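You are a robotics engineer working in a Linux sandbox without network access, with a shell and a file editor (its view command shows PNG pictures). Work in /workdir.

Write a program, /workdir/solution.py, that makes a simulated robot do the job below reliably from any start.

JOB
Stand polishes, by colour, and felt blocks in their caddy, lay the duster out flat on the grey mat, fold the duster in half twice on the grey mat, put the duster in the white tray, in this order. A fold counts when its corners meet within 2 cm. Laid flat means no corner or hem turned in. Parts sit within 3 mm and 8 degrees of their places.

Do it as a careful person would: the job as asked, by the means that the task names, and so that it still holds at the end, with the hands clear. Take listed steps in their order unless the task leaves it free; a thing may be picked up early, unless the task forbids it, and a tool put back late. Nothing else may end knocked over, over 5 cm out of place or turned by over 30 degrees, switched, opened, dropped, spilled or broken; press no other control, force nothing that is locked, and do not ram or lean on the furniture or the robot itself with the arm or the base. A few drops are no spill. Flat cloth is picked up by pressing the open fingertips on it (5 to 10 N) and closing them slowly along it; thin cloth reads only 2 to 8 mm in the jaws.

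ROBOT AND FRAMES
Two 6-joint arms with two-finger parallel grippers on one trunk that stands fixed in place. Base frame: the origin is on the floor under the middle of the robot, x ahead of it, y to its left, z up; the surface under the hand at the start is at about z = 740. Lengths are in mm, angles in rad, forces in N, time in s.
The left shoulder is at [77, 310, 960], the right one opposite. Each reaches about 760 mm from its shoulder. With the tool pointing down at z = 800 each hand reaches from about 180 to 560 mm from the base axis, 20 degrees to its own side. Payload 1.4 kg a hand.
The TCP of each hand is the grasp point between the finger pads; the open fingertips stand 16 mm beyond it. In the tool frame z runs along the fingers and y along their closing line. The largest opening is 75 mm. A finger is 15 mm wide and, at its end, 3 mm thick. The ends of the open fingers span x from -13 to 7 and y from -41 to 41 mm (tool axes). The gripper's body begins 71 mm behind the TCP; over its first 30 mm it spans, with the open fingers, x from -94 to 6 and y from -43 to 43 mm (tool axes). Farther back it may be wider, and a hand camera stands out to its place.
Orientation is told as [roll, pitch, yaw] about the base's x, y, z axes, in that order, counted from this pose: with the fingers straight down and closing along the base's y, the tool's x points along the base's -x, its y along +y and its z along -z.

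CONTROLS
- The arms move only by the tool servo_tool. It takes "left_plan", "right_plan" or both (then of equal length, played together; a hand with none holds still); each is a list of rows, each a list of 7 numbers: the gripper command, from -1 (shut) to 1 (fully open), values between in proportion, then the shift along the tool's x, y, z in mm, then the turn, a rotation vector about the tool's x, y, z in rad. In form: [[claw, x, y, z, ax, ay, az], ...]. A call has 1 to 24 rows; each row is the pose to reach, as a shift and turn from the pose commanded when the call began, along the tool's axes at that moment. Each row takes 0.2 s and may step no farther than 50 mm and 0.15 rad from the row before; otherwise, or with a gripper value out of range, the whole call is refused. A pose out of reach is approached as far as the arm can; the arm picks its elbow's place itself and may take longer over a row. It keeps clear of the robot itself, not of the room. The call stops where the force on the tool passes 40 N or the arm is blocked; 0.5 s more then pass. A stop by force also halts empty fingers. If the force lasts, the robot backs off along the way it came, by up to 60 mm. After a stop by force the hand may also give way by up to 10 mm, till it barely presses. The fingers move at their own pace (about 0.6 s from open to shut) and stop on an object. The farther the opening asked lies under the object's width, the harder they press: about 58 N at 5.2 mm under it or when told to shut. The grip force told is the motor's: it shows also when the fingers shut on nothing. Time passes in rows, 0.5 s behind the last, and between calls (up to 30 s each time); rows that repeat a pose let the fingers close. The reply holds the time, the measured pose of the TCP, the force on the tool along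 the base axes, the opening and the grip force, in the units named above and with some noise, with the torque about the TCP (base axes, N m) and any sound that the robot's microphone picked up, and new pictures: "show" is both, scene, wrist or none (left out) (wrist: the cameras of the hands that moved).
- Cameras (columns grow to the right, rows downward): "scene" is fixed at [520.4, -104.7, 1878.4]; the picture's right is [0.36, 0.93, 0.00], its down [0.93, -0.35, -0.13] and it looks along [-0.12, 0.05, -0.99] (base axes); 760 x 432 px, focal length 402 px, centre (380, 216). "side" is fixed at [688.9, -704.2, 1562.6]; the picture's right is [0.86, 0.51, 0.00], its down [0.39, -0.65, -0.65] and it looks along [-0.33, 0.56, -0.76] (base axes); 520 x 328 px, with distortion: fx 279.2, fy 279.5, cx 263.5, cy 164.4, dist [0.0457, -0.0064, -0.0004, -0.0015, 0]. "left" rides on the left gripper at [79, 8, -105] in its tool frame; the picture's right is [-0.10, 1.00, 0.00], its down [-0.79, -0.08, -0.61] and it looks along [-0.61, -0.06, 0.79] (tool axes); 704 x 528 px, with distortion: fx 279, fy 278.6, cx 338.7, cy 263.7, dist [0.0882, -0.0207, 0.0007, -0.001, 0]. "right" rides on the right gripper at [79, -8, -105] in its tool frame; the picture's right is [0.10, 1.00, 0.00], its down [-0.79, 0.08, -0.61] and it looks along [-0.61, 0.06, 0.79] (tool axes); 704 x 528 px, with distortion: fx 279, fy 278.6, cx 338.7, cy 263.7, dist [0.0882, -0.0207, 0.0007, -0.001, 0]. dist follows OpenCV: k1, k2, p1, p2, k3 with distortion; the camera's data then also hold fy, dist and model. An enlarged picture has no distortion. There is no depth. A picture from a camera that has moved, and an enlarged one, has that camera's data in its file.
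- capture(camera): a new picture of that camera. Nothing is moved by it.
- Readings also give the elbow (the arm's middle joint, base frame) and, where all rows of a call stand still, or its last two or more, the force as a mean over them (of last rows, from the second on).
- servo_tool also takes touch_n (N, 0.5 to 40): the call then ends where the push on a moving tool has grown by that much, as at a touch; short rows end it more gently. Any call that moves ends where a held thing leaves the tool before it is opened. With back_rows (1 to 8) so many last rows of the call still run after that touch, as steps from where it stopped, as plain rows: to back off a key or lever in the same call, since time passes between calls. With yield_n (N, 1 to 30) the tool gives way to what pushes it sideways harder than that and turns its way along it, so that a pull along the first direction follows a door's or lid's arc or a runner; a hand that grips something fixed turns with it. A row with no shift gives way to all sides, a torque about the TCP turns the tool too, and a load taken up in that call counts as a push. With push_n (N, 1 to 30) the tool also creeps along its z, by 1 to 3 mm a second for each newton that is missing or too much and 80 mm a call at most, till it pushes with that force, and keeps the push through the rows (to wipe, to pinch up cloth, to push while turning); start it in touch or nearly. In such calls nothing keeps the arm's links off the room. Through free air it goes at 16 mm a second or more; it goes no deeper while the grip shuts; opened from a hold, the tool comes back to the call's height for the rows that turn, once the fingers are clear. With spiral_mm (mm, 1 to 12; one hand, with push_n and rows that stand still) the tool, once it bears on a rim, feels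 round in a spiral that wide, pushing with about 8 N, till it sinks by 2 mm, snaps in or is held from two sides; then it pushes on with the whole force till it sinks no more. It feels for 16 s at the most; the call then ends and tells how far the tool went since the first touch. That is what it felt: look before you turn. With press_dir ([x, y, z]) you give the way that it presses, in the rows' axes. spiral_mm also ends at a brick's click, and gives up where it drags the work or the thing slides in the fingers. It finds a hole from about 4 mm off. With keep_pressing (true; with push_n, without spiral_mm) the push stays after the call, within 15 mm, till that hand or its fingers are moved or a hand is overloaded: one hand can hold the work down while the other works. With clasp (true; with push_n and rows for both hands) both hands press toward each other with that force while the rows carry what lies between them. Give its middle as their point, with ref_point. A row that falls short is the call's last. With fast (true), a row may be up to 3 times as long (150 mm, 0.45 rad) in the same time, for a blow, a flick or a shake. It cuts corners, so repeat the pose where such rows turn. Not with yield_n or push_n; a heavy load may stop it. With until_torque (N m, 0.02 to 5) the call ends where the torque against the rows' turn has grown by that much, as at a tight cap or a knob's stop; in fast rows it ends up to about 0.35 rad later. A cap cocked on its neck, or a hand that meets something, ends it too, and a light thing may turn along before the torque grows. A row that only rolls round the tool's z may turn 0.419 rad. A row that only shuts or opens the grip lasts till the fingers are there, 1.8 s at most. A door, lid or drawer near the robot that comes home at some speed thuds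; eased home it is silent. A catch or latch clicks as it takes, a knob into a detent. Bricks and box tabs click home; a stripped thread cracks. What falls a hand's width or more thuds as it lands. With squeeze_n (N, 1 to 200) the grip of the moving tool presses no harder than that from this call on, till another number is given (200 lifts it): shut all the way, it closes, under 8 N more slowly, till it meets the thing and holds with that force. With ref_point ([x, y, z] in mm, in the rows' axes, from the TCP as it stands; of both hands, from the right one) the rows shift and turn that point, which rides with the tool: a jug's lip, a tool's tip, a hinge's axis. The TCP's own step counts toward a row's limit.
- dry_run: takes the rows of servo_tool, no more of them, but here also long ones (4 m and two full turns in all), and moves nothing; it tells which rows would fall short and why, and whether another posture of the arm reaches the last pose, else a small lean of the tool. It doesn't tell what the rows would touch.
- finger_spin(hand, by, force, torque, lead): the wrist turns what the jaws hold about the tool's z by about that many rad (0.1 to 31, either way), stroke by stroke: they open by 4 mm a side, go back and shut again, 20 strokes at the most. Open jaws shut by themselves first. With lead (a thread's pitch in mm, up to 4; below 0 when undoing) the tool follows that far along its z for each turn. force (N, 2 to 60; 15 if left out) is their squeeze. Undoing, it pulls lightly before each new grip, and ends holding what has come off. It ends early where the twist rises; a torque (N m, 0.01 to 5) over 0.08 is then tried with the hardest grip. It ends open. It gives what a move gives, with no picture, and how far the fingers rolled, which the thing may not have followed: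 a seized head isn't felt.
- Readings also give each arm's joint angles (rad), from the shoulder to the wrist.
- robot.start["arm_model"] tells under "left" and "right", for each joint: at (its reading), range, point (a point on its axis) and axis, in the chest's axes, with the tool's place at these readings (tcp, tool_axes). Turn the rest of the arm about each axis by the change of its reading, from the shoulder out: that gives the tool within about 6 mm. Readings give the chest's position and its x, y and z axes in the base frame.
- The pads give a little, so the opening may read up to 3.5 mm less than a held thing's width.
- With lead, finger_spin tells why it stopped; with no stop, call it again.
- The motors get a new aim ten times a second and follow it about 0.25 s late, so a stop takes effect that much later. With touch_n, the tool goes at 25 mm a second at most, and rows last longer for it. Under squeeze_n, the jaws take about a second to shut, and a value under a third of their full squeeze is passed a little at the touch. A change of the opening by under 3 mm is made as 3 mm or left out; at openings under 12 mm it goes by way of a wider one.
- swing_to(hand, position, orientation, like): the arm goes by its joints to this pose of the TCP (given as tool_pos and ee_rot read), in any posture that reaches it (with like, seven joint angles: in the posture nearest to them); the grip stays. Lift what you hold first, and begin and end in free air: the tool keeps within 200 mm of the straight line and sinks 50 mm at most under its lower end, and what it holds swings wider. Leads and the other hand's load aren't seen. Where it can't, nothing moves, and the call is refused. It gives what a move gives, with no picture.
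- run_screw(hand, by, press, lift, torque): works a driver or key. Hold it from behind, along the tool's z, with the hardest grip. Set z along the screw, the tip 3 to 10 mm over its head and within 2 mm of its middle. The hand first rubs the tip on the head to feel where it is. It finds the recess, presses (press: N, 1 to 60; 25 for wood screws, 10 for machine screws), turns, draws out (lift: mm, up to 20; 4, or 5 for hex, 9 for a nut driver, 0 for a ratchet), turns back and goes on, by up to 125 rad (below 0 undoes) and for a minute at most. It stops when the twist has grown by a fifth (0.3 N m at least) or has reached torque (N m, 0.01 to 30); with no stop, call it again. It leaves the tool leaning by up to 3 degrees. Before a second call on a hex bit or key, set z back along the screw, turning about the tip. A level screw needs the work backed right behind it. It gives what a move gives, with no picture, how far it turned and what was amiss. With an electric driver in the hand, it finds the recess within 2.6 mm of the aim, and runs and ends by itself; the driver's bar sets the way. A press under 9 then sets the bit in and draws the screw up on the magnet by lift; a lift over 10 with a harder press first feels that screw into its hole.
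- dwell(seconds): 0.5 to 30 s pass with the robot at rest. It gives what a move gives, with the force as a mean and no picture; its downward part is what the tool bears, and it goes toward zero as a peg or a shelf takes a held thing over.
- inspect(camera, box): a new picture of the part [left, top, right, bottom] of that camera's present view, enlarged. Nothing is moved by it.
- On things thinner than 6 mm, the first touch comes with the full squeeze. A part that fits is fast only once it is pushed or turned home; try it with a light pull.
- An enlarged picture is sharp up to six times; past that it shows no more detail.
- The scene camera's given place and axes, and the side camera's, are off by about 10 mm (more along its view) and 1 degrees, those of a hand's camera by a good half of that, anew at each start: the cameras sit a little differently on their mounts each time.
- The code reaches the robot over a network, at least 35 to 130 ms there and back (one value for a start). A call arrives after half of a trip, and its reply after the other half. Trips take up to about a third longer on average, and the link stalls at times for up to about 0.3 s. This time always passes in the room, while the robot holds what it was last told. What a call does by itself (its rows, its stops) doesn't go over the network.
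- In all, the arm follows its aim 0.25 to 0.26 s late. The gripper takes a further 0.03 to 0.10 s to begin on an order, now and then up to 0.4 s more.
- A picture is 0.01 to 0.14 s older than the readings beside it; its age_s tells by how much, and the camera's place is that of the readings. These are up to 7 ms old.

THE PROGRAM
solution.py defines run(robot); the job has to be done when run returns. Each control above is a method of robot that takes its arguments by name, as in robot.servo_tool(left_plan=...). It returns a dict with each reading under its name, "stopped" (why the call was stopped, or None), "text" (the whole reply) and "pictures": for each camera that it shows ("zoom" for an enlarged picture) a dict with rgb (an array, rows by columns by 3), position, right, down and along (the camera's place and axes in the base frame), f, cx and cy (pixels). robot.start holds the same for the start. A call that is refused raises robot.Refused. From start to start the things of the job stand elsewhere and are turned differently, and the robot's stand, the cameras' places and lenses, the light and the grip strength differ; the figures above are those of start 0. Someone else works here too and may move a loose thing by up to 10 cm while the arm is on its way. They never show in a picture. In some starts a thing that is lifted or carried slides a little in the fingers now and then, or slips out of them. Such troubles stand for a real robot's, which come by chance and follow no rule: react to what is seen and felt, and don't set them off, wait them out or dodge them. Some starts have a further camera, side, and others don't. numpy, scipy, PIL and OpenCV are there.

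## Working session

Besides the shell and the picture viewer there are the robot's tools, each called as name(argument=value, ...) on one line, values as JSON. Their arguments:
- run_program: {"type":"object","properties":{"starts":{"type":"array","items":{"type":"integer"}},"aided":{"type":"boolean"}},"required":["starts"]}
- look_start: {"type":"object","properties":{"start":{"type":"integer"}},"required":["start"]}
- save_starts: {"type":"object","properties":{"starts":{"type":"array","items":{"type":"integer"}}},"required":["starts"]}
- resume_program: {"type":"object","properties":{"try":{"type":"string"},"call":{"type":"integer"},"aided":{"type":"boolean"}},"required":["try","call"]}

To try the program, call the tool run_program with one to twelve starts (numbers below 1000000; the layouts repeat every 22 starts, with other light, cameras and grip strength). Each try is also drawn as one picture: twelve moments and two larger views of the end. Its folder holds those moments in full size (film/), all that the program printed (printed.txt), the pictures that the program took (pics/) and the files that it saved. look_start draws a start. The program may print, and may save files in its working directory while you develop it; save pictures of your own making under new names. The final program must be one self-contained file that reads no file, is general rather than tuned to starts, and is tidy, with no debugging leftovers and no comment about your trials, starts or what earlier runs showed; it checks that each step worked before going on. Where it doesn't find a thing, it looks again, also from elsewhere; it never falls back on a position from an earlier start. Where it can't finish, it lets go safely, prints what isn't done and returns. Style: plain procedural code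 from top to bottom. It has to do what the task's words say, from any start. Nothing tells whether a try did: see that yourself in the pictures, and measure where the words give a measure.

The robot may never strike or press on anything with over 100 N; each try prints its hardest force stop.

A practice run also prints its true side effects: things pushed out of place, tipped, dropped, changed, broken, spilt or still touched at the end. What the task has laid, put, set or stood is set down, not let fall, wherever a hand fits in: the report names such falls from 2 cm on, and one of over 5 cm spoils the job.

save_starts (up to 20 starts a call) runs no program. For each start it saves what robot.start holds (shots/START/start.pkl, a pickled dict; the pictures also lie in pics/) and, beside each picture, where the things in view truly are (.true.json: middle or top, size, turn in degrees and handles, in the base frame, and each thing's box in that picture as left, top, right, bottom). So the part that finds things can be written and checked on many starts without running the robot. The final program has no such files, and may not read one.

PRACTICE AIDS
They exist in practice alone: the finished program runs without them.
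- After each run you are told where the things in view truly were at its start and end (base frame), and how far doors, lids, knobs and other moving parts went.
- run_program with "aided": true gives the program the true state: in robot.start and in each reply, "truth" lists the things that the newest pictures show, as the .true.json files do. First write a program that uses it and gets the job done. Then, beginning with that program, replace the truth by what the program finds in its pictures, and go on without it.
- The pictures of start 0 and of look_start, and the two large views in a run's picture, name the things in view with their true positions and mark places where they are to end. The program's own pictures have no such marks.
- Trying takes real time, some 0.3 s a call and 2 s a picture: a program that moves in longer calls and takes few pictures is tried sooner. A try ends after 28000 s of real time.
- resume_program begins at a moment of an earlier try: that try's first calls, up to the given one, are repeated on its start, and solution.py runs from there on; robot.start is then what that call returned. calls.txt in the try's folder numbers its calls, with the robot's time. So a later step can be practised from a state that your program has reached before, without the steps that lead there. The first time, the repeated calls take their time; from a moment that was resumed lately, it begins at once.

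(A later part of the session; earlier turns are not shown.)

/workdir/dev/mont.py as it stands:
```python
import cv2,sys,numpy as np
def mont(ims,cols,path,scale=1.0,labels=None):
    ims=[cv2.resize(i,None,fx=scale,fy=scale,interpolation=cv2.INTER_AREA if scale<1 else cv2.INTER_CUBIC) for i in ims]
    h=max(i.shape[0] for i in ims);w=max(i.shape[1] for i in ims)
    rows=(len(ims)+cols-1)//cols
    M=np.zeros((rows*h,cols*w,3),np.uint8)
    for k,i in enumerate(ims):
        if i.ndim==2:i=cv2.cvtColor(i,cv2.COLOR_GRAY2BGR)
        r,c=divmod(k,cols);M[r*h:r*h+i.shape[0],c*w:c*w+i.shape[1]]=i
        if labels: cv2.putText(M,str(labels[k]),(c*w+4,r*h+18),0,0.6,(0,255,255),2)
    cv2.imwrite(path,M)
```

```bash
cd /workdir/dev; cat src/77_laying_out.py e7.py e8.py e9.py e10.py devutil.py; cat lg.sh sh1.sh
```

```text
# ---------------------------------------------------------------- laying the duster out

SWINGS = (0, 0.3, -0.3, 0.6, -0.6, 0.9, 1.2)
DRAG_OPENING = 40.0


def on_mat(points, margin):
    return np.abs(apply(inverse(STATE["mat"]), np.c_[points, np.zeros(len(points))])[:, :2]).max() < MAT_HALF - margin


def spot_near(outline, corner, yaw, margin):
    """The place nearest to a corner where both open fingertips stand on the cloth and on the bench."""
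    soles = [along * direction(yaw) + aside * DRAG_OPENING / 2 * direction(yaw + np.pi / 2)
             for along in (0, 10) for aside in (-1, 1)]
    polygon = np.maximum(outline[::3], [STATE["mat"][0, 3] - MAT_HALF - 18, -np.inf]).astype(np.float32)
    offsets = plan_grid((-120, -120), (120, 120), 0, 3)[..., :2].reshape(-1, 2)
    spots = (corner + offset for offset in offsets[np.argsort(np.linalg.norm(offsets, axis=1))])
    return next((spot for spot in spots
                 if all(cv2.pointPolygonTest(polygon, (spot + sole).tolist(), True) > margin for sole in soles)), corner)


def dragging_path(hand, start, end, yaws):
    """Workable poses along a straight line, all with one tilt; or None."""
    for tilt in TILTS:
        path = [tip_pose(at(start + (end - start) * part, CLOTH_Z), yaws[0] + (yaws[1] - yaws[0]) * part, tilt)
                for part in np.linspace(0, 1, 5)]
        if workable(hand, path[::-1], DRAG_OPENING):
            return path
    return None


def drag(cloth, paths):
    """Pinch the duster, draw it along just clear of the bench and set it down."""
    if pinch(cloth, {hand: path[0] for hand, path in paths.items()}, DRAG_OPENING):
        move({hand: [*(shifted(tool, UP * 20) for tool in path), shifted(path[-1], UP * 4)]
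              for hand, path in paths.items()}, 18)
        let_go(*paths, opening=DRAG_OPENING)


def lift_corners_onto_mat(cloth, margin):
    """Carry the two corners that face the mat over its edge, which would turn them under."""
    edge = STATE["mat"][1, 3] - MAT_HALF
    yaws = {hand: [-SIDE[hand] * turn for turn in (1.3, 0.8, 0.4)] for hand in HANDS}
    for beyond in (150, 110, 75, 50):
        paths = {}
        for hand, corner in zip(HANDS, cloth["corners"][[3, 2]]):
            starts = ((spot_near(cloth["outline"], corner, yaw, margin), yaw) for yaw in yaws[hand])
            tries = (dragging_path(hand, start, np.maximum(start, [0, edge + beyond]), (yaw, yaw)) for start, yaw in starts)
            paths[hand] = next((path for path in tries if path), None)
        if whole(paths):
            return drag(cloth, paths)
    drag_by_edge(cloth)


def drag_by_edge(cloth):
    """Pinch the middle of the edge that leads the way to the mat's middle and draw the duster there."""
    middle = STATE["mat"][:2, 3]
    way = 1 if middle[1] > cloth["middle"][1] else -1
    edge, inward = middle_of(cloth["sides"][1 + way])
    start = edge + 22 * inward
    end = np.array([np.clip(start[0], middle[0] - 50, middle[0]), middle[1] + way * (DUSTER_SIZE / 2 - 22)])
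    for share, swing, hand in itertools.product((1, 0.75, 0.5, 0.3), (0, 0.25, 0.5), HANDS):
        yaws = [-SIDE[hand] * (np.pi / 2 - swing) + wrapped(turn, np.pi) for turn in (heading(inward) + np.pi / 2, 0)]
        path = dragging_path(hand, start, start + (end - start) * share, yaws)
        if path:
            return drag(cloth, {hand: path})
    raise Unfinished("the duster lies out of reach")


def pull_corners(cloth):
    """Stroke a left and a right corner out to where they belong when the duster lies flat on the mat."""
    corners, middle = cloth["corners"], STATE["mat"][:2, 3] + [np.clip(440 - STATE["mat"][0, 3], -10, 10), 0]
    turn = np.clip(turn_of(corners), -0.04, 0.04)
    goals = middle + np.clip(corners.mean(0) - middle, -12, 12) + 1.025 * SQUARE @ rot(UP * turn)[:2, :2].T
    outward = ((goals - corners) * SQUARE).sum(1) / np.linalg.norm(SQUARE[0])
    need = outward + 0.5 * np.linalg.norm(goals - corners, axis=1)
    if np.linalg.norm(goals.mean(0) - corners.mean(0)) < 10:
        need = (need + np.roll(need, 2)) / 2
    paths = {}
    for hand, choices in (("right", (0, 1)), ("left", (3, 2))):
        for k, swing in itertools.product(sorted(choices, key=lambda k: -need[k]), SWINGS):
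            inset = 24 * unit(unit(corners[k - 1] - corners[k]) + unit(corners[k - 3] - corners[k]))
            spots = np.linspace(corners[k] + inset, goals[k] - 24 * unit(SQUARE[k]), 3)
            if need[k] > -3 and hand not in paths and whole({hand: (path := sliding_path(hand, spots, swing))}):
                paths[hand] = path
    if paths:
        stroke(paths)


def free_corner(cloth):
    """Lift the duster near its worst corner till that hangs open, and lay it down trailing."""
    corners = cloth["corners"]
    k = np.argmin([np.linalg.norm(corners - corner, axis=1).sum() - blunt for corner, blunt in zip(corners, bluntness(cloth))])
    proper = corners[k - 1] + corners[k - 3] - corners[k - 2]
    inward = unit(corners[k - 2] - proper)
    depth = np.clip(2 * np.linalg.norm(cloth["outline"] - proper, axis=1).min() + 35, 80, 150)
    marks = [(0.6, 0.6), (0.7, 1.15), (1.1, 0.8), (1.5, 0.35), (1.7, 0.15)]
    for hand in sorted(HANDS, key=lambda hand: -SIDE[hand] * proper[1]):
        for swing in SWINGS:
            spot = proper + inward * depth
            yaw = bearing_to(hand, spot) - SIDE[hand] * swing
            path = [nearest_workable(hand, at(spot, CLOTH_Z), yaw, 0.5, DRAG_OPENING)]
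            path += [nearest_workable(hand, at(proper + inward * depth * far, MAT_Z + depth * high), yaw, 0.5, 0, inward, 0)
                     for far, high in marks]
            if whole({hand: path}):
                if pinch(cloth, {hand: path[0]}, DRAG_OPENING):
                    move({hand: path[1:]}, 14)
                    let_go(hand)
                return


def lay_out():
    """Bring the duster to lie flat and square on the mat; gives its description."""
    steps = []
    while len(steps) < 20:
        cloth = see_duster()
        log_cloth(cloth, steps)
        middle, stuck = STATE["mat"][:2, 3], steps[-3:] == ["pull"] * 3
        if lies_flat(cloth, 2 if stuck else 1) and on_mat(cloth["outline"], 4) and abs(turn_of(cloth["corners"])) < 0.12:
            return cloth
        if cloth["corners"][2:, 1].min() < middle[1] - MAT_HALF + 12 and steps.count("lift") < 3:
            lift_corners_onto_mat(cloth, 9 + 5 * steps.count("lift"))
            steps.append("lift")
        elif abs(cloth["middle"][1] - middle[1]) > 90 and steps.count("drag") < 3:
            drag_by_edge(cloth)
            steps.append("drag")
        elif steps[-4:] == ["pull"] * 4 and not lies_flat(cloth, 2):
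            free_corner(cloth)
            steps.append("free")
        else:
            pull_corners(cloth)
            steps.append("pull")
    raise Unfinished("the duster will not lie flat")
import core
from core import *
from devutil import *
import pickle,traceback
I=lambda x:np.round(x).astype(int).tolist()
REC={}
def tb(): STATE['robot'].capture(camera='scene');return corners()
def spread(): e=corners()[:,:2];return max(np.linalg.norm(a-b) for a in e for b in e)
def cal(robot):
    begin(robot)
    for h in HANDS: set_up_arm(h)
    park(*HANDS);calibrate_scene_camera()
    for h in HANDS: calibrate_arm(h)
    save('cal')
def pic(name,d,r=None,c=None):
    v=d['view'];c=(d['outline'].min(0)+d['outline'].max(0))/2 if c is None else c;r=r or np.ptp(d['outline'],axis=0).max()/2+20;s=r/130
    im,ok=from_above(v,v['rgb'],plan_grid(c-r,c+r-.01,744,s));im=(im*ok[...,None])[...,::-1].copy()
    for p in corners(): cv2.circle(im,tuple(np.round((p[:2]-c+r)[::-1]/s).astype(int).tolist()),2,(255,0,0),-1)
    SN[0]+=1;cv2.imwrite('s%02d_%s.png'%(SN[0],name),im)
def log_cloth(d,steps):
    c=d['corners'];log('L',steps[-1:],'A %.3f'%(d['area']/9e4),I(np.linalg.norm(c-np.roll(c,-1,0),axis=1)),I(bluntness(d)),I(d['middle']-STATE['mat'][:2,3]),STATE['robot'].truth['duster']['lies_open'])
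    if steps: pic('L'+steps[-1],d,240,STATE['mat'][:2,3] if steps[-1]!='lift' else d['middle']);save('lay%d'%len(steps))
def log_press(tools): REC['tip']={h:(apply(where(h),[7,0,16])-apply(T,[7,0,16]))[:2] for h,T in tools.items()}
def log_pinch(tools): log('W',[(h[0],width(h),I(REC['tip'][h]),round(float(np.arccos(-T[2,2])),2)) for h,T in tools.items()])
def log_hang(): z=tb();log('hang',I(z-z.mean(0)),I(z[:,2].min()-742),width('right'))
for f in (log,log_cloth,log_press,log_pinch,log_hang): setattr(core,f.__name__,f)
def keep(name,d):
    REC[name]=dict(view=d['view'],outline=d['outline'],c=d['corners'],true=corners(),m=STATE['mat'][:2,3]);pickle.dump(REC,open('rec.pkl','wb'));pic(name,d);save(name)
def guarded(f):
    def run(robot):
        try: f(robot)
        except Exception: log('EXC',traceback.format_exc()[-250:].replace('\n','|'))
    return run
def true_tray():
    t=STATE['robot'].truth['white tray'];return to_w(t['top'])[:2],wrapped(np.radians(t['yaw'])+yaw_of(STATE['mat']),np.pi/2)
def step1():
    for n in range(3):
        d=lay_out();keep('laid',d);way=fold_once(d,8+3*n)
        if way: break
    d=see_duster();e=corners()[:,:2];log('F1',way,I([e[0]-e[3],e[1]-e[2]]));keep('fold1',d)
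    turn_strip(d,way);d=see_duster();keep('turned',d)
def step2():
    for n in range(3):
        d=see_duster();c0=corners()[:,:2];ax=unit(d['sides'][0][-1]-d['sides'][0][0]);A=np.array([ax,left_of(ax)]).T;ix=[3,0,2,1]
        if fold_again(d,2*n): break
    d=see_duster();e=corners()[:,:2];log('F2 B-T',I(np.array([c0[3]-c0[0],c0[2]-c0[1]])@A),'rel',I((e-e.mean(0))[ix]@A),'max %.1f'%spread());keep('fold2',d)
def step3():
    for n in range(2):
        d=see_duster();tray=see_tray();t=true_tray();log('tray err',I(tray['middle']-t[0]),I(np.degrees(tray['yaw']-t[1])))
        carry_to_tray(d,tray);d=see_duster();e=corners();t2=true_tray();R=rot(UP*t2[1])[:2,:2];o=(d['outline']-t2[0])@R
        log('TR max %.1f'%spread(),I((e-e.mean(0))[[3,0,2,1],:2]@R[:,::-1]*[-1,1]),'z',I(e[:,2]-744),'box',I([o.min(0),o.max(0)]),'moved',I(t2[0]-t[0]));keep('tray',d)
        if in_tray(d['middle'],tray): break
from e7 import *
IX=[3,0,2,1]
def ssnap(name,c,r=130,z=790):
    R=STATE['robot']
    if 'sidep' not in STATE: STATE['sidep']=R.capture(camera='side')['pictures']['side']
    p=STATE['sidep'];v=dict(p,pose=camera_pose(p))
    u=project(v,at(c,z));w=r*v['f']/np.linalg.norm(at(c,z)-v['pose'][:3,3])
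    im=R.inspect(camera='side',box=[int(max(0,u[0]-w*1.25)),int(max(0,u[1]-w)),int(u[0]+w*1.25),int(u[1]+w)])['pictures']['zoom']['rgb']
    SN[0]+=1;cv2.imwrite('s%02d_%s.png'%(SN[0],name),cv2.resize(im[...,::-1],(440,352),interpolation=cv2.INTER_AREA))
def zs(name,hand,w=150):
    a=ARMS[hand];k='wc'+hand
    if k not in STATE: STATE[k]=hand_view(hand)
    u=project(STATE[k],[0,0,25],a['mount'])
    r=STATE['robot'].inspect(camera=hand,box=[int(u[0]-w*1.33),int(max(0,u[1]-w*1.3)),int(u[0]+w*1.33),int(min(527,u[1]+w*.7))])
    SN[0]+=1;im=r['pictures']['zoom']['rgb'][...,::-1]
    cv2.imwrite('s%02d_%s.png'%(SN[0],name),cv2.resize(np.clip((im/255.)**.75*255,0,255).astype('uint8'),(400,300),interpolation=cv2.INTER_AREA))
def tips(): return {h:apply(where(h),[0,0,16]) for h in HANDS}
def stage(name,A,pics=''):
    e=tb()[IX];t=tips();o=t['right'].copy();o[2]=742;A3=np.eye(3);A3[:2,:2]=A
    log(name,I((e-o)@A3),'zR',I(t['right'][2]-742),'L',I((t['left']-t['right'])@A3),'W',width('left'),width('right'),'max %.0f'%spread())
    if 's' in pics: ssnap(name,(t['left'][:2]+t['right'][:2])/2+A[:,0]*30)
    if 'l' in pics: zs(name+'L','left')
    if 'r' in pics: zs(name+'R','right')
def plan2(cloth,r2=0,l2=0,share=1,ci=7,oi=10,op=44,opl=44,tl=.7,tr=.3,**k):
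    sides=cloth['sides'];ahead=unit(sides[0][-1]-sides[0][0]);hem,crease=(sides[0][0]+sides[0][-1])/2,(sides[2][0]+sides[2][-1])/2;G={};S={}
    for hand,side,mark,depth,tilt,o in (('left',sides[2],(1-share)*hem+share*crease+l2*ahead,ci,tl,opl),('right',sides[0],hem+r2*ahead,oi,tr,op)):
        inward=-SIDE[hand]*left_of(ahead);S[hand]=(point_of(side,mark)+depth*inward,inward,tilt)
        G[hand]=nearest_workable(hand,at(S[hand][0],CLOTH_Z+(hand=='left')),heading(inward),tilt,o)
    return G,S,ahead
def spots2(S,ahead,shift,marks,pull=0):
    return {h:[nearest_workable(h,at(s+shift+ahead*a-inw*pull,MAT_Z+z),heading(inw),t,0,ahead,l) for a,z,l in marks] for h,(s,inw,t) in S.items()}
def brief(name,A):
    e=tb()[IX];t=tips();r=(e-e.mean(0))[:,:2]@A
    log(name,I(r),'z',I(e[:,2]-742),'zR',I(t['right'][2]-742),I(t['left'][2]-742),'L',I((t['left']-t['right'])[:2]@A),'W',width('left'),width('right'),'max %.0f'%spread())
def lab2(pics=True,**k):
    d=see_duster();G,S,ax=plan2(d,**k);A=np.array([ax,left_of(ax)]).T;op={'left':k.get('opl',44),'right':k.get('op',44)}
    shift=np.array([STATE['mat'][0,3]-50-d['middle'][0],0])
    hover(G,44);set_jaws(op);press_down(G,[k.get('fl',10),k.get('fr',7)]);stage('press',A);set_jaws({h:0 for h in G},9);stage('shut',A,'lr'*pics)
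    move({h:[shifted(T,UP*15)] for h,T in G.items()},10)
    move(spots2(S,ax,0*shift,[(0,53,0),(20,108,.1)]),12)
    move(spots2(S,ax,shift,[(170,150,.2)]),12);stage('hang',A,'lr'*pics)
    move(spots2(S,ax,shift,[(160,138,.2),(130,120,.25),(91,87,.3),(49,52,.3),(19,22,.3),(0,11,.3)]),12);brief('z11',A)
    move(spots2(S,ax,shift,[(-8,4,.3),(-25,4,.3)]),8);brief('z4',A)
    move(spots2(S,ax,shift,[(-30,4,.7),(-50,4,.7)]),8);brief('z4 l.7',A)
    move(spots2(S,ax,shift,[(-55,1,.7),(-75,1,.7)]),8);brief('z1 l.7',A)
    let_go(*HANDS);d=see_duster();pic('end',d);brief('end',A)
def spots3(S,ahead,shift,marks,pull=0):
    return {h:[nearest_workable2(h,at(s+shift+ahead*m[0]-inw*pull,MAT_Z+m[1]),heading(inw),t,ahead,m[2] if h=='right' else m[3]) for m in marks] for h,(s,inw,t) in S.items()}
def nearest_workable2(hand,spot,yaw,tilt,toward,lean):
    for angle,change in sorted(itertools.product(np.arange(-.6,1.5,.1),np.arange(-.2,.41,.1)),key=lambda o:abs(o[0]-lean)+2*abs(o[1])):
        tool=leaned(tip_pose(spot,yaw,tilt+change),spot,toward,angle)
        if workable(hand,[tool],0): return tool
def lab3(variants,**k):
    d=see_duster();G,S,ax=plan2(d,**k);A=np.array([ax,left_of(ax)]).T;op={'left':k.get('opl',44),'right':k.get('op',44)}
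    shift=np.array([STATE['mat'][0,3]-25-d['middle'][0],0])
    hover(G,44);set_jaws(op);press_down(G,[k.get('fl',10),k.get('fr',7)]);stage('press',A);set_jaws({h:0 for h in G},9);stage('shut',A)
    move({h:[shifted(T,UP*15)] for h,T in G.items()},10)
    move(spots2(S,ax,0*shift,[(0,53,0),(20,108,.1)]),12)
    for n,(lr,ll,drag,pics) in enumerate(variants):
        move(spots3(S,ax,shift,[(150+drag,165,.3,.3),(150+drag,155,lr,ll)]),12);stage('hang',A,'r'*pics)
        move(spots3(S,ax,shift,[(145+drag,135,lr,ll),(118+drag*.7,112,lr,ll),(75+drag*.3,85,lr,ll),(40,55,min(lr,1.1),min(ll,1.1))]),12);brief('mid',A)
        if pics: zs('mid','right');ssnap('mid',tips()['right'][:2]+[50,60])
        move(spots3(S,ax,shift,[(17,28,min(lr,.8),min(ll,.8)),(3,11,min(lr,.5),min(ll,.5))]),10);brief('DOWN %s'%[lr,ll,drag],A)
< truncated lines 251-350 >
...1,skew=.5,op=40,deep=28,force=2,H=88,pics=True,endlean=.6,end=-58):
    tray=see_tray();REC['t0']=true_tray()[0];cloth=see_duster();h='right'
    way=direction(tray['yaw']+np.pi/2);A=np.array([way,left_of(way)]).T;edge,inward=middle_of(last_crease(cloth,way));rel(A,'0')
    head=heading(way)-skew;hd=direction(head);c0=tb().mean(0)
    S=lambda a,z=0,o=op,l=lean:under(at(edge+inward*deep/2+hd*(a-deep/2)/np.cos(skew),MAT_Z+z),head,l,o)
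    log('ok',[workable(h,[S(a)],op) for a in (-15,deep)])
    hover({h:S(-15)},op);press_down({h:S(-15)},[force])
    follow({h:[pressing(h,S(deep),force)]},5);log('pushed',I((tb().mean(0)-c0)[:2]@A),'tip',I(where(h)[:3,3]-S(deep)[:3,3]))
    if pics: zs('in',h,120)
    os_=np.linspace(op,0,9)[1:];play({h:[S(deep,max(1,8-o/3),max(o,4)) for o in os_]+[S(deep,8,4)]*2},{h:[*os_,0,0]})
    if pics: zs('shut',h,120)
    f0=(edge-tray['middle'])@way+deep
    def P(far,z,l=lean,o=4):
        for s in (skew,skew+.2,skew+.4,skew+.6):
            T=under(at(tray['middle']+way*far,MAT_Z+z),heading(way)-s,l,o)
            if workable(h,[T],o): return T
        log('unreach',far,z);return T
    move({h:[P(f0,40),P(f0-10,H)]},9);rel(A,'up')
    if pics: zs('up',h,200)
    move({h:[P(70,H)]},10);rel(A,'over')
    if pics: ssnap('over',tray['middle']+way*90,110,770)
    move({h:[P(25,H-15),P(-25,50,.9),P(end,28,.75),P(end,8,endlean)]},9);rel(A,'down')
    if pics: ssnap('down',tray['middle'],110,760)
    set_jaws({h:26},3);T=where(h);move({h:[shifted(T,at(-way*18,8)),shifted(T,at(-way*32,30))]},7)
    withdraw(h);tray_end()
    if pics: ssnap('end',tray['middle'],110,760)
def inner_pose(spot,inward,o,lean,tilt=.68):
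    tool=leaned(tool_pose([0,0,0],heading(inward)-np.pi/2,tilt),np.zeros(3),inward,lean)
    return shifted(tool,spot-apply(tool,[7,o/2,TIP_REACH]))
def gather(edge,inward,d=38,gap_=14,hh=4,force=7,pics=True,maxlean=.4):
    h='right';op=d+gap_;spot=at(edge+inward*d,MAT_Z+hh)
    G=lambda o:inner_pose(spot,inward,o,min(maxlean,np.arcsin(min(1,hh/max(o,1)))))
    log('ok',workable(h,[G(op)],op),workable(h,[G(6)],6))
    hover({h:G(op)},op);press_down({h:G(op)},[force]);log('tip',I(where(h)[:3,3]-G(op)[:3,3]))
    if pics: zs('press',h,130)
    os_=np.linspace(op,0,int(op/4)+1)[1:];k=len(os_)*2//3
    play({h:[pressing(h,G(max(o,6)),force) for o in os_[:k]]},{h:list(os_[:k])})
    if pics: zs('half',h,130)
    play({h:[pressing(h,G(max(o,6)),force) for o in [*os_[k:],0]]},{h:[*os_[k:],0]});log('tip',I(where(h)[:3,3]-G(6)[:3,3]),width(h))
    if pics: zs('shut',h,130)
    return G(6)
def clamp_in(H=88,pics=True,end=-50,lean=.4,**k):
    tray=see_tray();REC['t0']=true_tray()[0];cloth=see_duster();h='right'
    way=direction(tray['yaw']+np.pi/2);A=np.array([way,left_of(way)]).T;edge,inward=middle_of(last_crease(cloth,way));rel(A,'0')
    G=gather(edge,inward,pics=pics,**k);rel(A,'shut');f0=(G[:2,3]-tray['middle'])@way
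    P=lambda far,z,l=lean,o=6:inner_pose(at(tray['middle']+way*far,MAT_Z+z),way,o,l)
    move({h:[shifted(G,UP*15),P(f0+5,50),P(f0+10,H)]},9);rel(A,'up')
    if pics: zs('up',h,200)
    move({h:[P(70,H)]},10);rel(A,'over')
    if pics: ssnap('over',tray['middle']+way*90,110,770)
    move({h:[P(25,H-15),P(-25,50),P(end,28),P(end,10,.2)]},9);rel(A,'down')
    if pics: ssnap('down',tray['middle'],110,760)
    os_=np.linspace(0,38,8)[1:];play({h:[P(end,10,.2,o) for o in os_]},{h:list(os_)})
    withdraw(h);tray_end()
    if pics: ssnap('end',tray['middle'],110,760)
def pinchlab(h,variants,side=0,op=36):
    d=see_duster();s=d['sides'][side];inw=left_of(unit(s[-1]-s[0]))
    for n,(lean,force,frac,pics) in enumerate(variants):
        spot=at(point_of(s,s[0]*(1-frac)+s[-1]*frac)+inw*11,CLOTH_Z);T=leaned(tip_pose(spot,heading(inw),.35),spot,left_of(inw),lean)
        if n==0: hover({h:T},op)
        press_down({h:T},[force]);W=where(h);e=gap(T,W);F=STATE['reply'][h+'_force']
        if pics: zs('p%d'%n,h,70)
        set_jaws({h:0},8);w=width(h);e2=gap(T,where(h))
        if pics: zs('s%d'%n,h,70)
        move({h:[shifted(T,UP*15)]},10);log(lean,force,frac,'off',I(e[:3]),'roll',round(float(np.degrees(W[2,1]-T[2,1])),1),'F',F[2],'off2',I(e2[:3]),'W',w,width(h))
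        follow({h:[pressing(h,T,4)]},8);set_jaws({h:op},5);move({h:[shifted(T,UP*25)]},15)
def log_stroke(paths): REC.setdefault('lag',[]).append(max(np.linalg.norm(where(h)[:2,3]-p[-1][:2,3]) for h,p in paths.items()))
core.log_stroke=log_stroke
def wrec(name,h,**k):
    v=hand_view(h);REC[name+h[0]]=dict(view=v,tool=where(h),true=tb(),W=width(h),**k)
    return v
def rowlab(offs,op=36,tilt=.35,F=7,wide=56):
    d=see_duster();sides=d['sides'];across=unit(d['corners'][2:].mean(0)-d['corners'][:2].mean(0));tr=left_of(across)
    pair={'right':[1,2],'left':[0,3]}
    for n,o in enumerate(offs):
        e=tb()[:,:2];G={}
        for h,s in (('right',sides[0]),('left',sides[2])):
            inw=-SIDE[h]*across;G[h]=nearest_workable(h,at(point_of(s,e[pair[h]].mean(0)+o*tr)+9*inw,CLOTH_Z),heading(inw),tilt,op)
        if n==0: hover(G,op);log('vis-true',[round(float(((s[0]+s[-1])/2-e[pair[h]].mean(0))@tr),1) for h,s in (('right',sides[0]),('left',sides[2]))])
        else: set_jaws({h:op for h in G})
        press_down(G,[F]);e=tb()[:,:2];t0={h:apply(where(h),[7,0,16])[:2] for h in G};ro={h:np.degrees(where(h)[2,1]) for h in G}
        for h in G: wrec('p%d'%n,h)
        set_jaws({h:0 for h in G},8);w0={h:width(h) for h in G};move({h:[shifted(T,UP*15)] for h,T in G.items()},10)
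        for h in G: wrec('u%d'%n,h)
        e1=corners()[:,:2];t={h:apply(where(h),[7,0,16])[:2] for h in G}
        log(o,*[(h[0],'aim',I((t0[h]-e[pair[h]].mean(0))@tr),'roll',round(ro[h],1),'len',I(np.linalg.norm(e1[pair[h]]-t[h],axis=1)),w0[h],width(h)) for h in G])
        follow({h:[pressing(h,T,4)] for h,T in G.items()},8);set_jaws({h:wide for h in G},8);move({h:[shifted(T,UP*22)] for h,T in G.items()},12)
    pickle.dump(REC,open('rec.pkl','wb'));withdraw(*HANDS);pic('end',see_duster())
def study(rng,rows):
    pair={'right':[1,2],'left':[0,3]};out=[]
    for n,k in enumerate(rows):
        e=tb()[:,:2];across=unit(e[[0,3]].mean(0)-e[[1,2]].mean(0));G={};P={}
        for h in HANDS:
            a,b=e[pair[h]];inw=-SIDE[h]*across;p=P[h]=dict(h=h,n=n,k=k,F=float(rng.choice([2.5,4.5,7])),op=float(rng.choice([26,36,48])),ease=int(rng.integers(2)),L0=np.linalg.norm(a-b))
            spot=a+(b-a)*k/24+inw*(11+(6 if h=='left' else -8)*np.sin(np.pi*k/24)**2)
            G[h]=nearest_workable(h,at(spot,CLOTH_Z),heading(inw),rng.choice([0,0,.35]),p['op'])
        G={h:T for h,T in G.items() if T is not None}
        if not G: continue
        if n==0: hover(G,36)
        set_jaws({h:P[h]['op'] for h in G});press_down(G,[P[h]['F'] for h in G])
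        for h,T in G.items():
            a,b=e[pair[h]];P[h].update(tilt=float(np.arccos(-T[2,2])),ph=(apply(where(h),[7,0,16])[:2]-a)@unit(b-a)/P[h]['L0']*300-k*12.5,Fz=STATE['reply'][h+'_force'][2],roll=float(where(h)[2,1]))
        s=np.linspace(0,1,10)[1:]
        play({h:[pressing(h,T,P[h]['F']*(1-P[h]['ease']*.7*x)) for x in [*s,1,1,1]] for h,T in G.items()},{h:[*(P[h]['op']*(1-s)),0,0,0] for h in G})
        for h in G: P[h]['W0']=width(h)
        move({h:[shifted(T,UP*15)] for h,T in G.items()},10);e=tb()[:,:2]
        for h in G:
            t=apply(where(h),[7,0,16])[:2];l=np.linalg.norm(e[pair[h]]-t,axis=1);P[h].update(W=width(h),dl=(l-np.array([k,24-k])/24*P[h]['L0']).tolist());out.append(P[h])
        pickle.dump(out,open('study.pkl','wb'))
        follow({h:[pressing(h,T,2.5)] for h,T in G.items()},8);set_jaws({h:P[h]['op']+10 for h in G},7);move({h:[shifted(T,UP*25)] for h,T in G.items()},12)
    withdraw(*HANDS);pic('end',see_duster())
from e9 import *
def log_pinch(tools): log('W',[(h[0],width(h)) for h in tools])
def log_before(tools):
    move({h:[shifted(T,UP*15)] for h,T in tools.items()},20);REC['bv']={h:(hand_view(h),where(h)) for h in tools}
def log_taken(cloth,taken):
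    e=tb();t={h:apply(where(h),[7,0,16]) for h in taken};n=REC['nt']=REC.get('nt',0)+1;tr={};vs={h:hand_view(h) for h in taken}
    for h in taken:
        y=where(h)[:2,1];l=(e[:,:2]-t[h][:2]);k=np.argsort(np.abs(l@left_of(y)))
        tr[h]=sorted(I(l[k[:2]]@y))[::-1] if cloth['area']>7e4 else I(l[IX]@y) if h=='right' else ''
    log('TK',width('left'),*[(h[0],I(x),I(spans(*REC['bv'][h])-spans(vs[h],where(h))),width(h),tr[h]) for h,x in taken.items()])
    REC['tk%d'%n]=dict(views=vs,bv=REC['bv'],before=cloth['view'],true=e,tools={h:where(h) for h in taken},W={h:width(h) for h in taken},taken=taken)
def log_clamp():
    e=tb()[IX];w=direction(true_tray()[1]+np.pi/2);log('CL',I((e-e.mean(0))[:,:2]@np.array([w,left_of(w)]).T),'max %.0f'%spread(),width('right'))
for f in (log_pinch,log_taken,log_clamp,log_before): setattr(core,f.__name__,f)
def step1():
    for n in range(4):
        d=lay_out();keep('laid',d);way=fold_once(d,n)
        if way: break
    else: raise Unfinished('no pinch 1')
    d=see_duster();e=corners()[:,:2];log('F1',way,I([e[0]-e[3],e[1]-e[2]]));keep('fold1',d)
    turn_strip(d,way);d=see_duster();keep('turned',d)
def lab5(variants,op=46,**k):
    for n in range(3):
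        d=see_duster();G,S,ax=plan2(d,op=op,opl=op,**k);A=np.array([ax,left_of(ax)]).T;c0=tb()[IX][:,:2]@A
        log('P',op,k,'TB0',I([c0[1]-c0[0],c0[3]-c0[2]]),'cm',I((d['corners'][2:].mean(0)-d['corners'][:2].mean(0))@ax),'axerr',I(c0[2:].mean(0)[1]-c0[:2].mean(0)[1]))
        if pinch_middles(d,G,op,{'left':k.get('fl',9),'right':k.get('fr',7)},4+4*n): break
    else: raise Unfinished('no pinch')
    shift=np.array([STATE['mat'][0,3]-25-d['middle'][0],0])
    move(spots2(S,ax,0*shift,[(0,53,0),(20,108,.1)]),12)
    for n,(lr,ll,drag,dz) in enumerate(variants):
        move(spots4(S,ax,shift,[(150+drag,165,.3,.3)],dz),12)
        if n==0:
            e=tb()[IX];t=tips();v=e-t['right'];log('H len',I(np.linalg.norm(v,axis=1)),'L',I((t['left']-t['right'])[:2]@A),'W',width('left'),width('right'))
        move(spots4(S,ax,shift,[(150+drag,155,lr,ll),(145+drag,135,lr,ll),(118+drag*.7,112,lr,ll),(75+drag*.3,85,lr,ll),(40,55,min(lr,1.1),min(ll,1.1)),(17,28,min(lr,.8),min(ll,.8)),(3,11,min(lr,.5),min(ll,.5))],dz),12)
        record('down%d'%n,d['middle']+shift+ax*75,130,p=(lr,ll,drag,dz));e=corners()[IX]
        log('D',lr,ll,drag,dz,I((e-e.mean(0))[:,:2]@A),'max %.0f'%spread())
        if n<len(variants)-1: move(spots4(S,ax,shift,[(40,70,.3,.3),(110,135,.3,.3)],dz),14)
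    let_go(*HANDS);d=see_duster();keep('fold2',d);log('F2 max %.0f'%spread())
def step3():
    tray=see_tray();REC['t0']=true_tray()[0]
    for n in range(3):
        d=bring_to_rim(tray);keep('staged',d);lift_into_tray(d,tray);d=see_duster()
        if in_tray(d['middle'],tray): break
    tray_end()
import pickle,numpy as np,core,cv2,time
np.set_printoptions(linewidth=200,suppress=True,precision=1)
LIMIT=[1e9]
class Spy:
    """Counts calls, keeps the newest truth, and logs."""
    def __init__(s,robot,n=0): s.r=robot;s.n=n;s.start=robot.start;s.Refused=robot.Refused;s.truth={};s.keep(robot.start);s.f=open('dev.txt','a');s.t=robot.start.get('time_s',0)
    def keep(s,r):
        seen=set()
        for t in r.get('truth') or []:
            k=t['name']+('2' if t['name'] in seen else '');seen.add(t['name']);s.truth[k]=t
    def __getattr__(s,name):
        def f(**kw):
            if s.t>LIMIT[0]: LIMIT[0]=1e9;raise core.Unfinished('dev time limit')
            r=getattr(s.r,name)(**kw);s.n+=1;s.keep(r);s.t=r.get('time_s',s.t)
            if r.get('stopped') or 'out of reach' in r['text'] or 'sound' in r['text']:
                log('call',s.n,name,'stopped:',str(r.get('stopped'))[8:62],[l for l in r['text'].split('\n') if 'reach' in l or 'sound' in l],[(h,r[h+'_tool_pos'],r[h+'_force']) for h in core.HANDS if 'limit' in str(r.get('stopped')) and h in r['stopped']],[f.name for f in __import__('traceback').extract_stack()[-6:-2]] if r.get('stopped') else '')
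            return r
        return f
def log(*a):
    s=core.STATE.get('robot')
    with open('dev.txt','a') as f: print('[%s %.0f]'%(getattr(s,'n','-'),getattr(s,'t',0)),*a,file=f)
def begin(robot):
    core.STATE.clear();core.ARMS.clear()
    core.STATE.update(robot=Spy(robot),reply=robot.start)
def save(name):
    S={k:v for k,v in core.STATE.items() if k!='robot'}
    pickle.dump((S,core.ARMS,core.STATE['robot'].n,core.STATE['robot'].truth),open(name+'.pkl','wb'));log('saved',name)
def load(robot,path):
    S,A,n,truth=pickle.load(open(path,'rb'))
    core.STATE.clear();core.ARMS.clear();core.STATE.update(S);core.ARMS.update(A)
    if robot is not None:
        core.STATE['robot']=Spy(robot,n);truth.update(core.STATE['robot'].truth);core.STATE['robot'].truth=truth
def to_w(p):
    """true base frame -> the program's mat frame"""
    m=core.STATE['robot'].truth['grey mat']
    return core.apply(core.STATE['mat'],np.array(p,float)-m['top'])
def tool_text(h):
    r=core.STATE['reply'];T=core.where(h)
    return '%s tip %s w %.1f F %s lag %s'%(h,core.apply(T,[0,0,16]),core.width(h),np.array(r[h+'_force']),core.gap(core.ARMS[h]['command'],core.read_pose(h))[:3])
SN=[0]
def snap(name,low=None,high=None,hand=None):
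    m=core.STATE['mat'][:2,3]
    low=m+[-270,-560] if low is None else np.array(low);high=m+[260,240] if high is None else np.array(high)
    v=core.scene_view(low,high)
    im=core.from_above(v,v['rgb'],core.plan_grid(low,high,742,1.3))[0]
    SN[0]+=1;cv2.imwrite('s%02d_%s.png'%(SN[0],name),im[...,::-1])
    d=core.STATE['robot'].truth.get('duster')
    if d: log(name,'corners',(to_w(d['own_corners'])-[m[0],m[1],742]).round().astype(int).tolist(),d['top_z'],d['lies_open'])
def wsnap(name,hand):
    v=core.hand_view(hand);SN[0]+=1;cv2.imwrite('s%02d_%s.png'%(SN[0],name),v['rgb'][:408,44:660,::-1])
def corners(): return to_w(core.STATE['robot'].truth['duster']['own_corners'])
# usage: lg.sh run-prefix grep-regex [max lines each]
cd /workdir; for d in $(ls -d runs/$1* | sort -V); do echo "== ${d#runs/}  warn:$(grep -c 'reach\|blocked' $d/dev.txt)"; grep -v "\] call \|saved" $d/dev.txt | grep -E "$2" | head -${3:-12} | sed 's/^\[[0-9]* //; s/, /,/g' | cut -c1-170; done
# usage: sh1.sh n cols [w h]: log and pictures of the newest n runs
cd /workdir; ds=$(ls runs | sort -V | tail -$1); date +%H:%M
for d in $ds; do echo == $d; grep -vE "saved|${5:-zzz}" runs/$d/dev.txt | cut -d']' -f2- | cut -c1-170; tail -3 runs/$d/printed.txt | cut -c1-200; done; cd dev; rm -f ../out/a.png; python3 - $2 ${3:-360} ${4:-270} "${6:-.}" $ds <<'P'
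import sys,glob,re
from mont import *
W,H=int(sys.argv[2]),int(sys.argv[3])
fs=[f for r in sys.argv[5:] for f in sorted(glob.glob('/workdir/runs/'+r+'/s[0-9]*.png')) if re.search(sys.argv[4],f.split('/')[-1])]
def fit(i): s=min(W/i.shape[1],H/i.shape[0]);return cv2.resize(i,None,fx=s,fy=s,interpolation=cv2.INTER_AREA)
if fs: mont([fit(cv2.imread(f)) for f in fs],int(sys.argv[1]),'/workdir/out/a.png',1,[f.split('/')[-2].split('start')[1]+' '+f.split('/')[-1][4:-4] for f in fs])
P
```

```bash
cd /workdir; cat solution.py; ls runs/102* runs/103* | head -40; cd dev; sh sh1.sh 2 4 400 300
```

```text
import sys,os; sys.path.insert(0,'/workdir/dev')
from e11 import *
@guarded
def run(robot):
    k=slot('r102');load(robot,'/workdir/runs/096_start%d/turned.pkl'%[8,10][k]);LIMIT[0]=650
    flip(**[dict(d=48,dl=26,ir=13,tr=.2,tl=.76,F=8,hh=3,lean=.3,ob=4,il=11,zs_=14,zr=13,wide=40),dict(d=50,dl=34,ir=13,tr=.2,tl=.76,F=8,hh=3,lean=.3,ob=4,il=11,zs_=14,zr=13,wide=40)][k])
runs/102_start8:
calls.txt
dev.txt
film
film.png
fold2.pkl
pics
printed.txt
rec.pkl
s01_down.png
s02_open.png
s03_swept.png
s04_fold2.png
solution.py

runs/103_start10:
calls.txt
dev.txt
film
film.png
fold2.pkl
pics
printed.txt
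rec.pkl
s01_down.png
s02_open.png
s03_swept.png
s04_fold2.png
solution.py
13:04
== 102_start8
 0 [[-299, 4], [-300, 1], [2, 1], [-2, -1]] z [1, 7, 1, 2] W 0.0 0.0
 ok [True, True] gap 7
 tip [[-2, 1, 2], [-1, 1, 2]]
 call 179 servo_tool stopped: in row 8 (left hand): the held thing left the tool; th [] [] ['<module>', 'run', 'run', 'flip']
 shut [[-270, 7], [-272, 5], [-14, -5], [-21, -10]] z [2, 9, 1, 2] W 1.8 3.6
 up [[-197, 10], [-197, 8], [-1, -6], [-7, -11]] z [54, 61, 1, 2] W 1.8 3.2
 down [[-51, 8], [-50, 6], [5, 1], [-1, -2]] z [13, 20, 1, 2] W 1.8 3.2
 open [[-63, 19], [-63, 17], [1, 5], [-4, 4]] z [17, 24, 1, 2] W 40.3 40.0
 swept [[-26, 18], [4, 17], [3, 5], [-2, 4]] z [19, 2, 1, 2] W 40.3 40.0
 END [[-26, 18], [-2, 16], [3, 5], [-3, 4]] z [19, 18, 1, 2] W 40.3 40.0
 F2 max 32
== 103_start10
 0 [[-295, 3], [-299, -1], [2, 0], [-2, 0]] z [1, 2, 1, 3] W 0.0 0.0
 ok [True, True] gap 8
 tip [[-3, 3, -1], [-2, -1, 0]]
 call 149 servo_tool stopped: in row 8 (left hand): the held thing left the tool; th [] [] ['<module>', 'run', 'run', 'flip']
 shut [[-267, 9], [-268, 8], [-13, 7], [-18, 7]] z [2, 9, 1, 3] W 3.9 5.0
 up [[-196, 10], [-197, 9], [-1, 7], [-5, 7]] z [53, 60, 1, 3] W 2.5 4.2
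 down [[-51, 9], [-52, 8], [3, -10], [-2, -10]] z [13, 21, 1, 2] W 2.5 4.2
 open [[-75, 2], [-83, 7], [-14, -18], [-19, -18]] z [21, 19, 1, 2] W 39.8 40.3
 swept [[13, 10], [39, 14], [68, 18], [63, 14]] z [21, 21, 0, 2] W 39.8 40.3
 END [[14, 10], [51, 17], [68, 18], [63, 14]] z [21, 18, 1, 2] W 39.8 40.3
 F2 max 54
```

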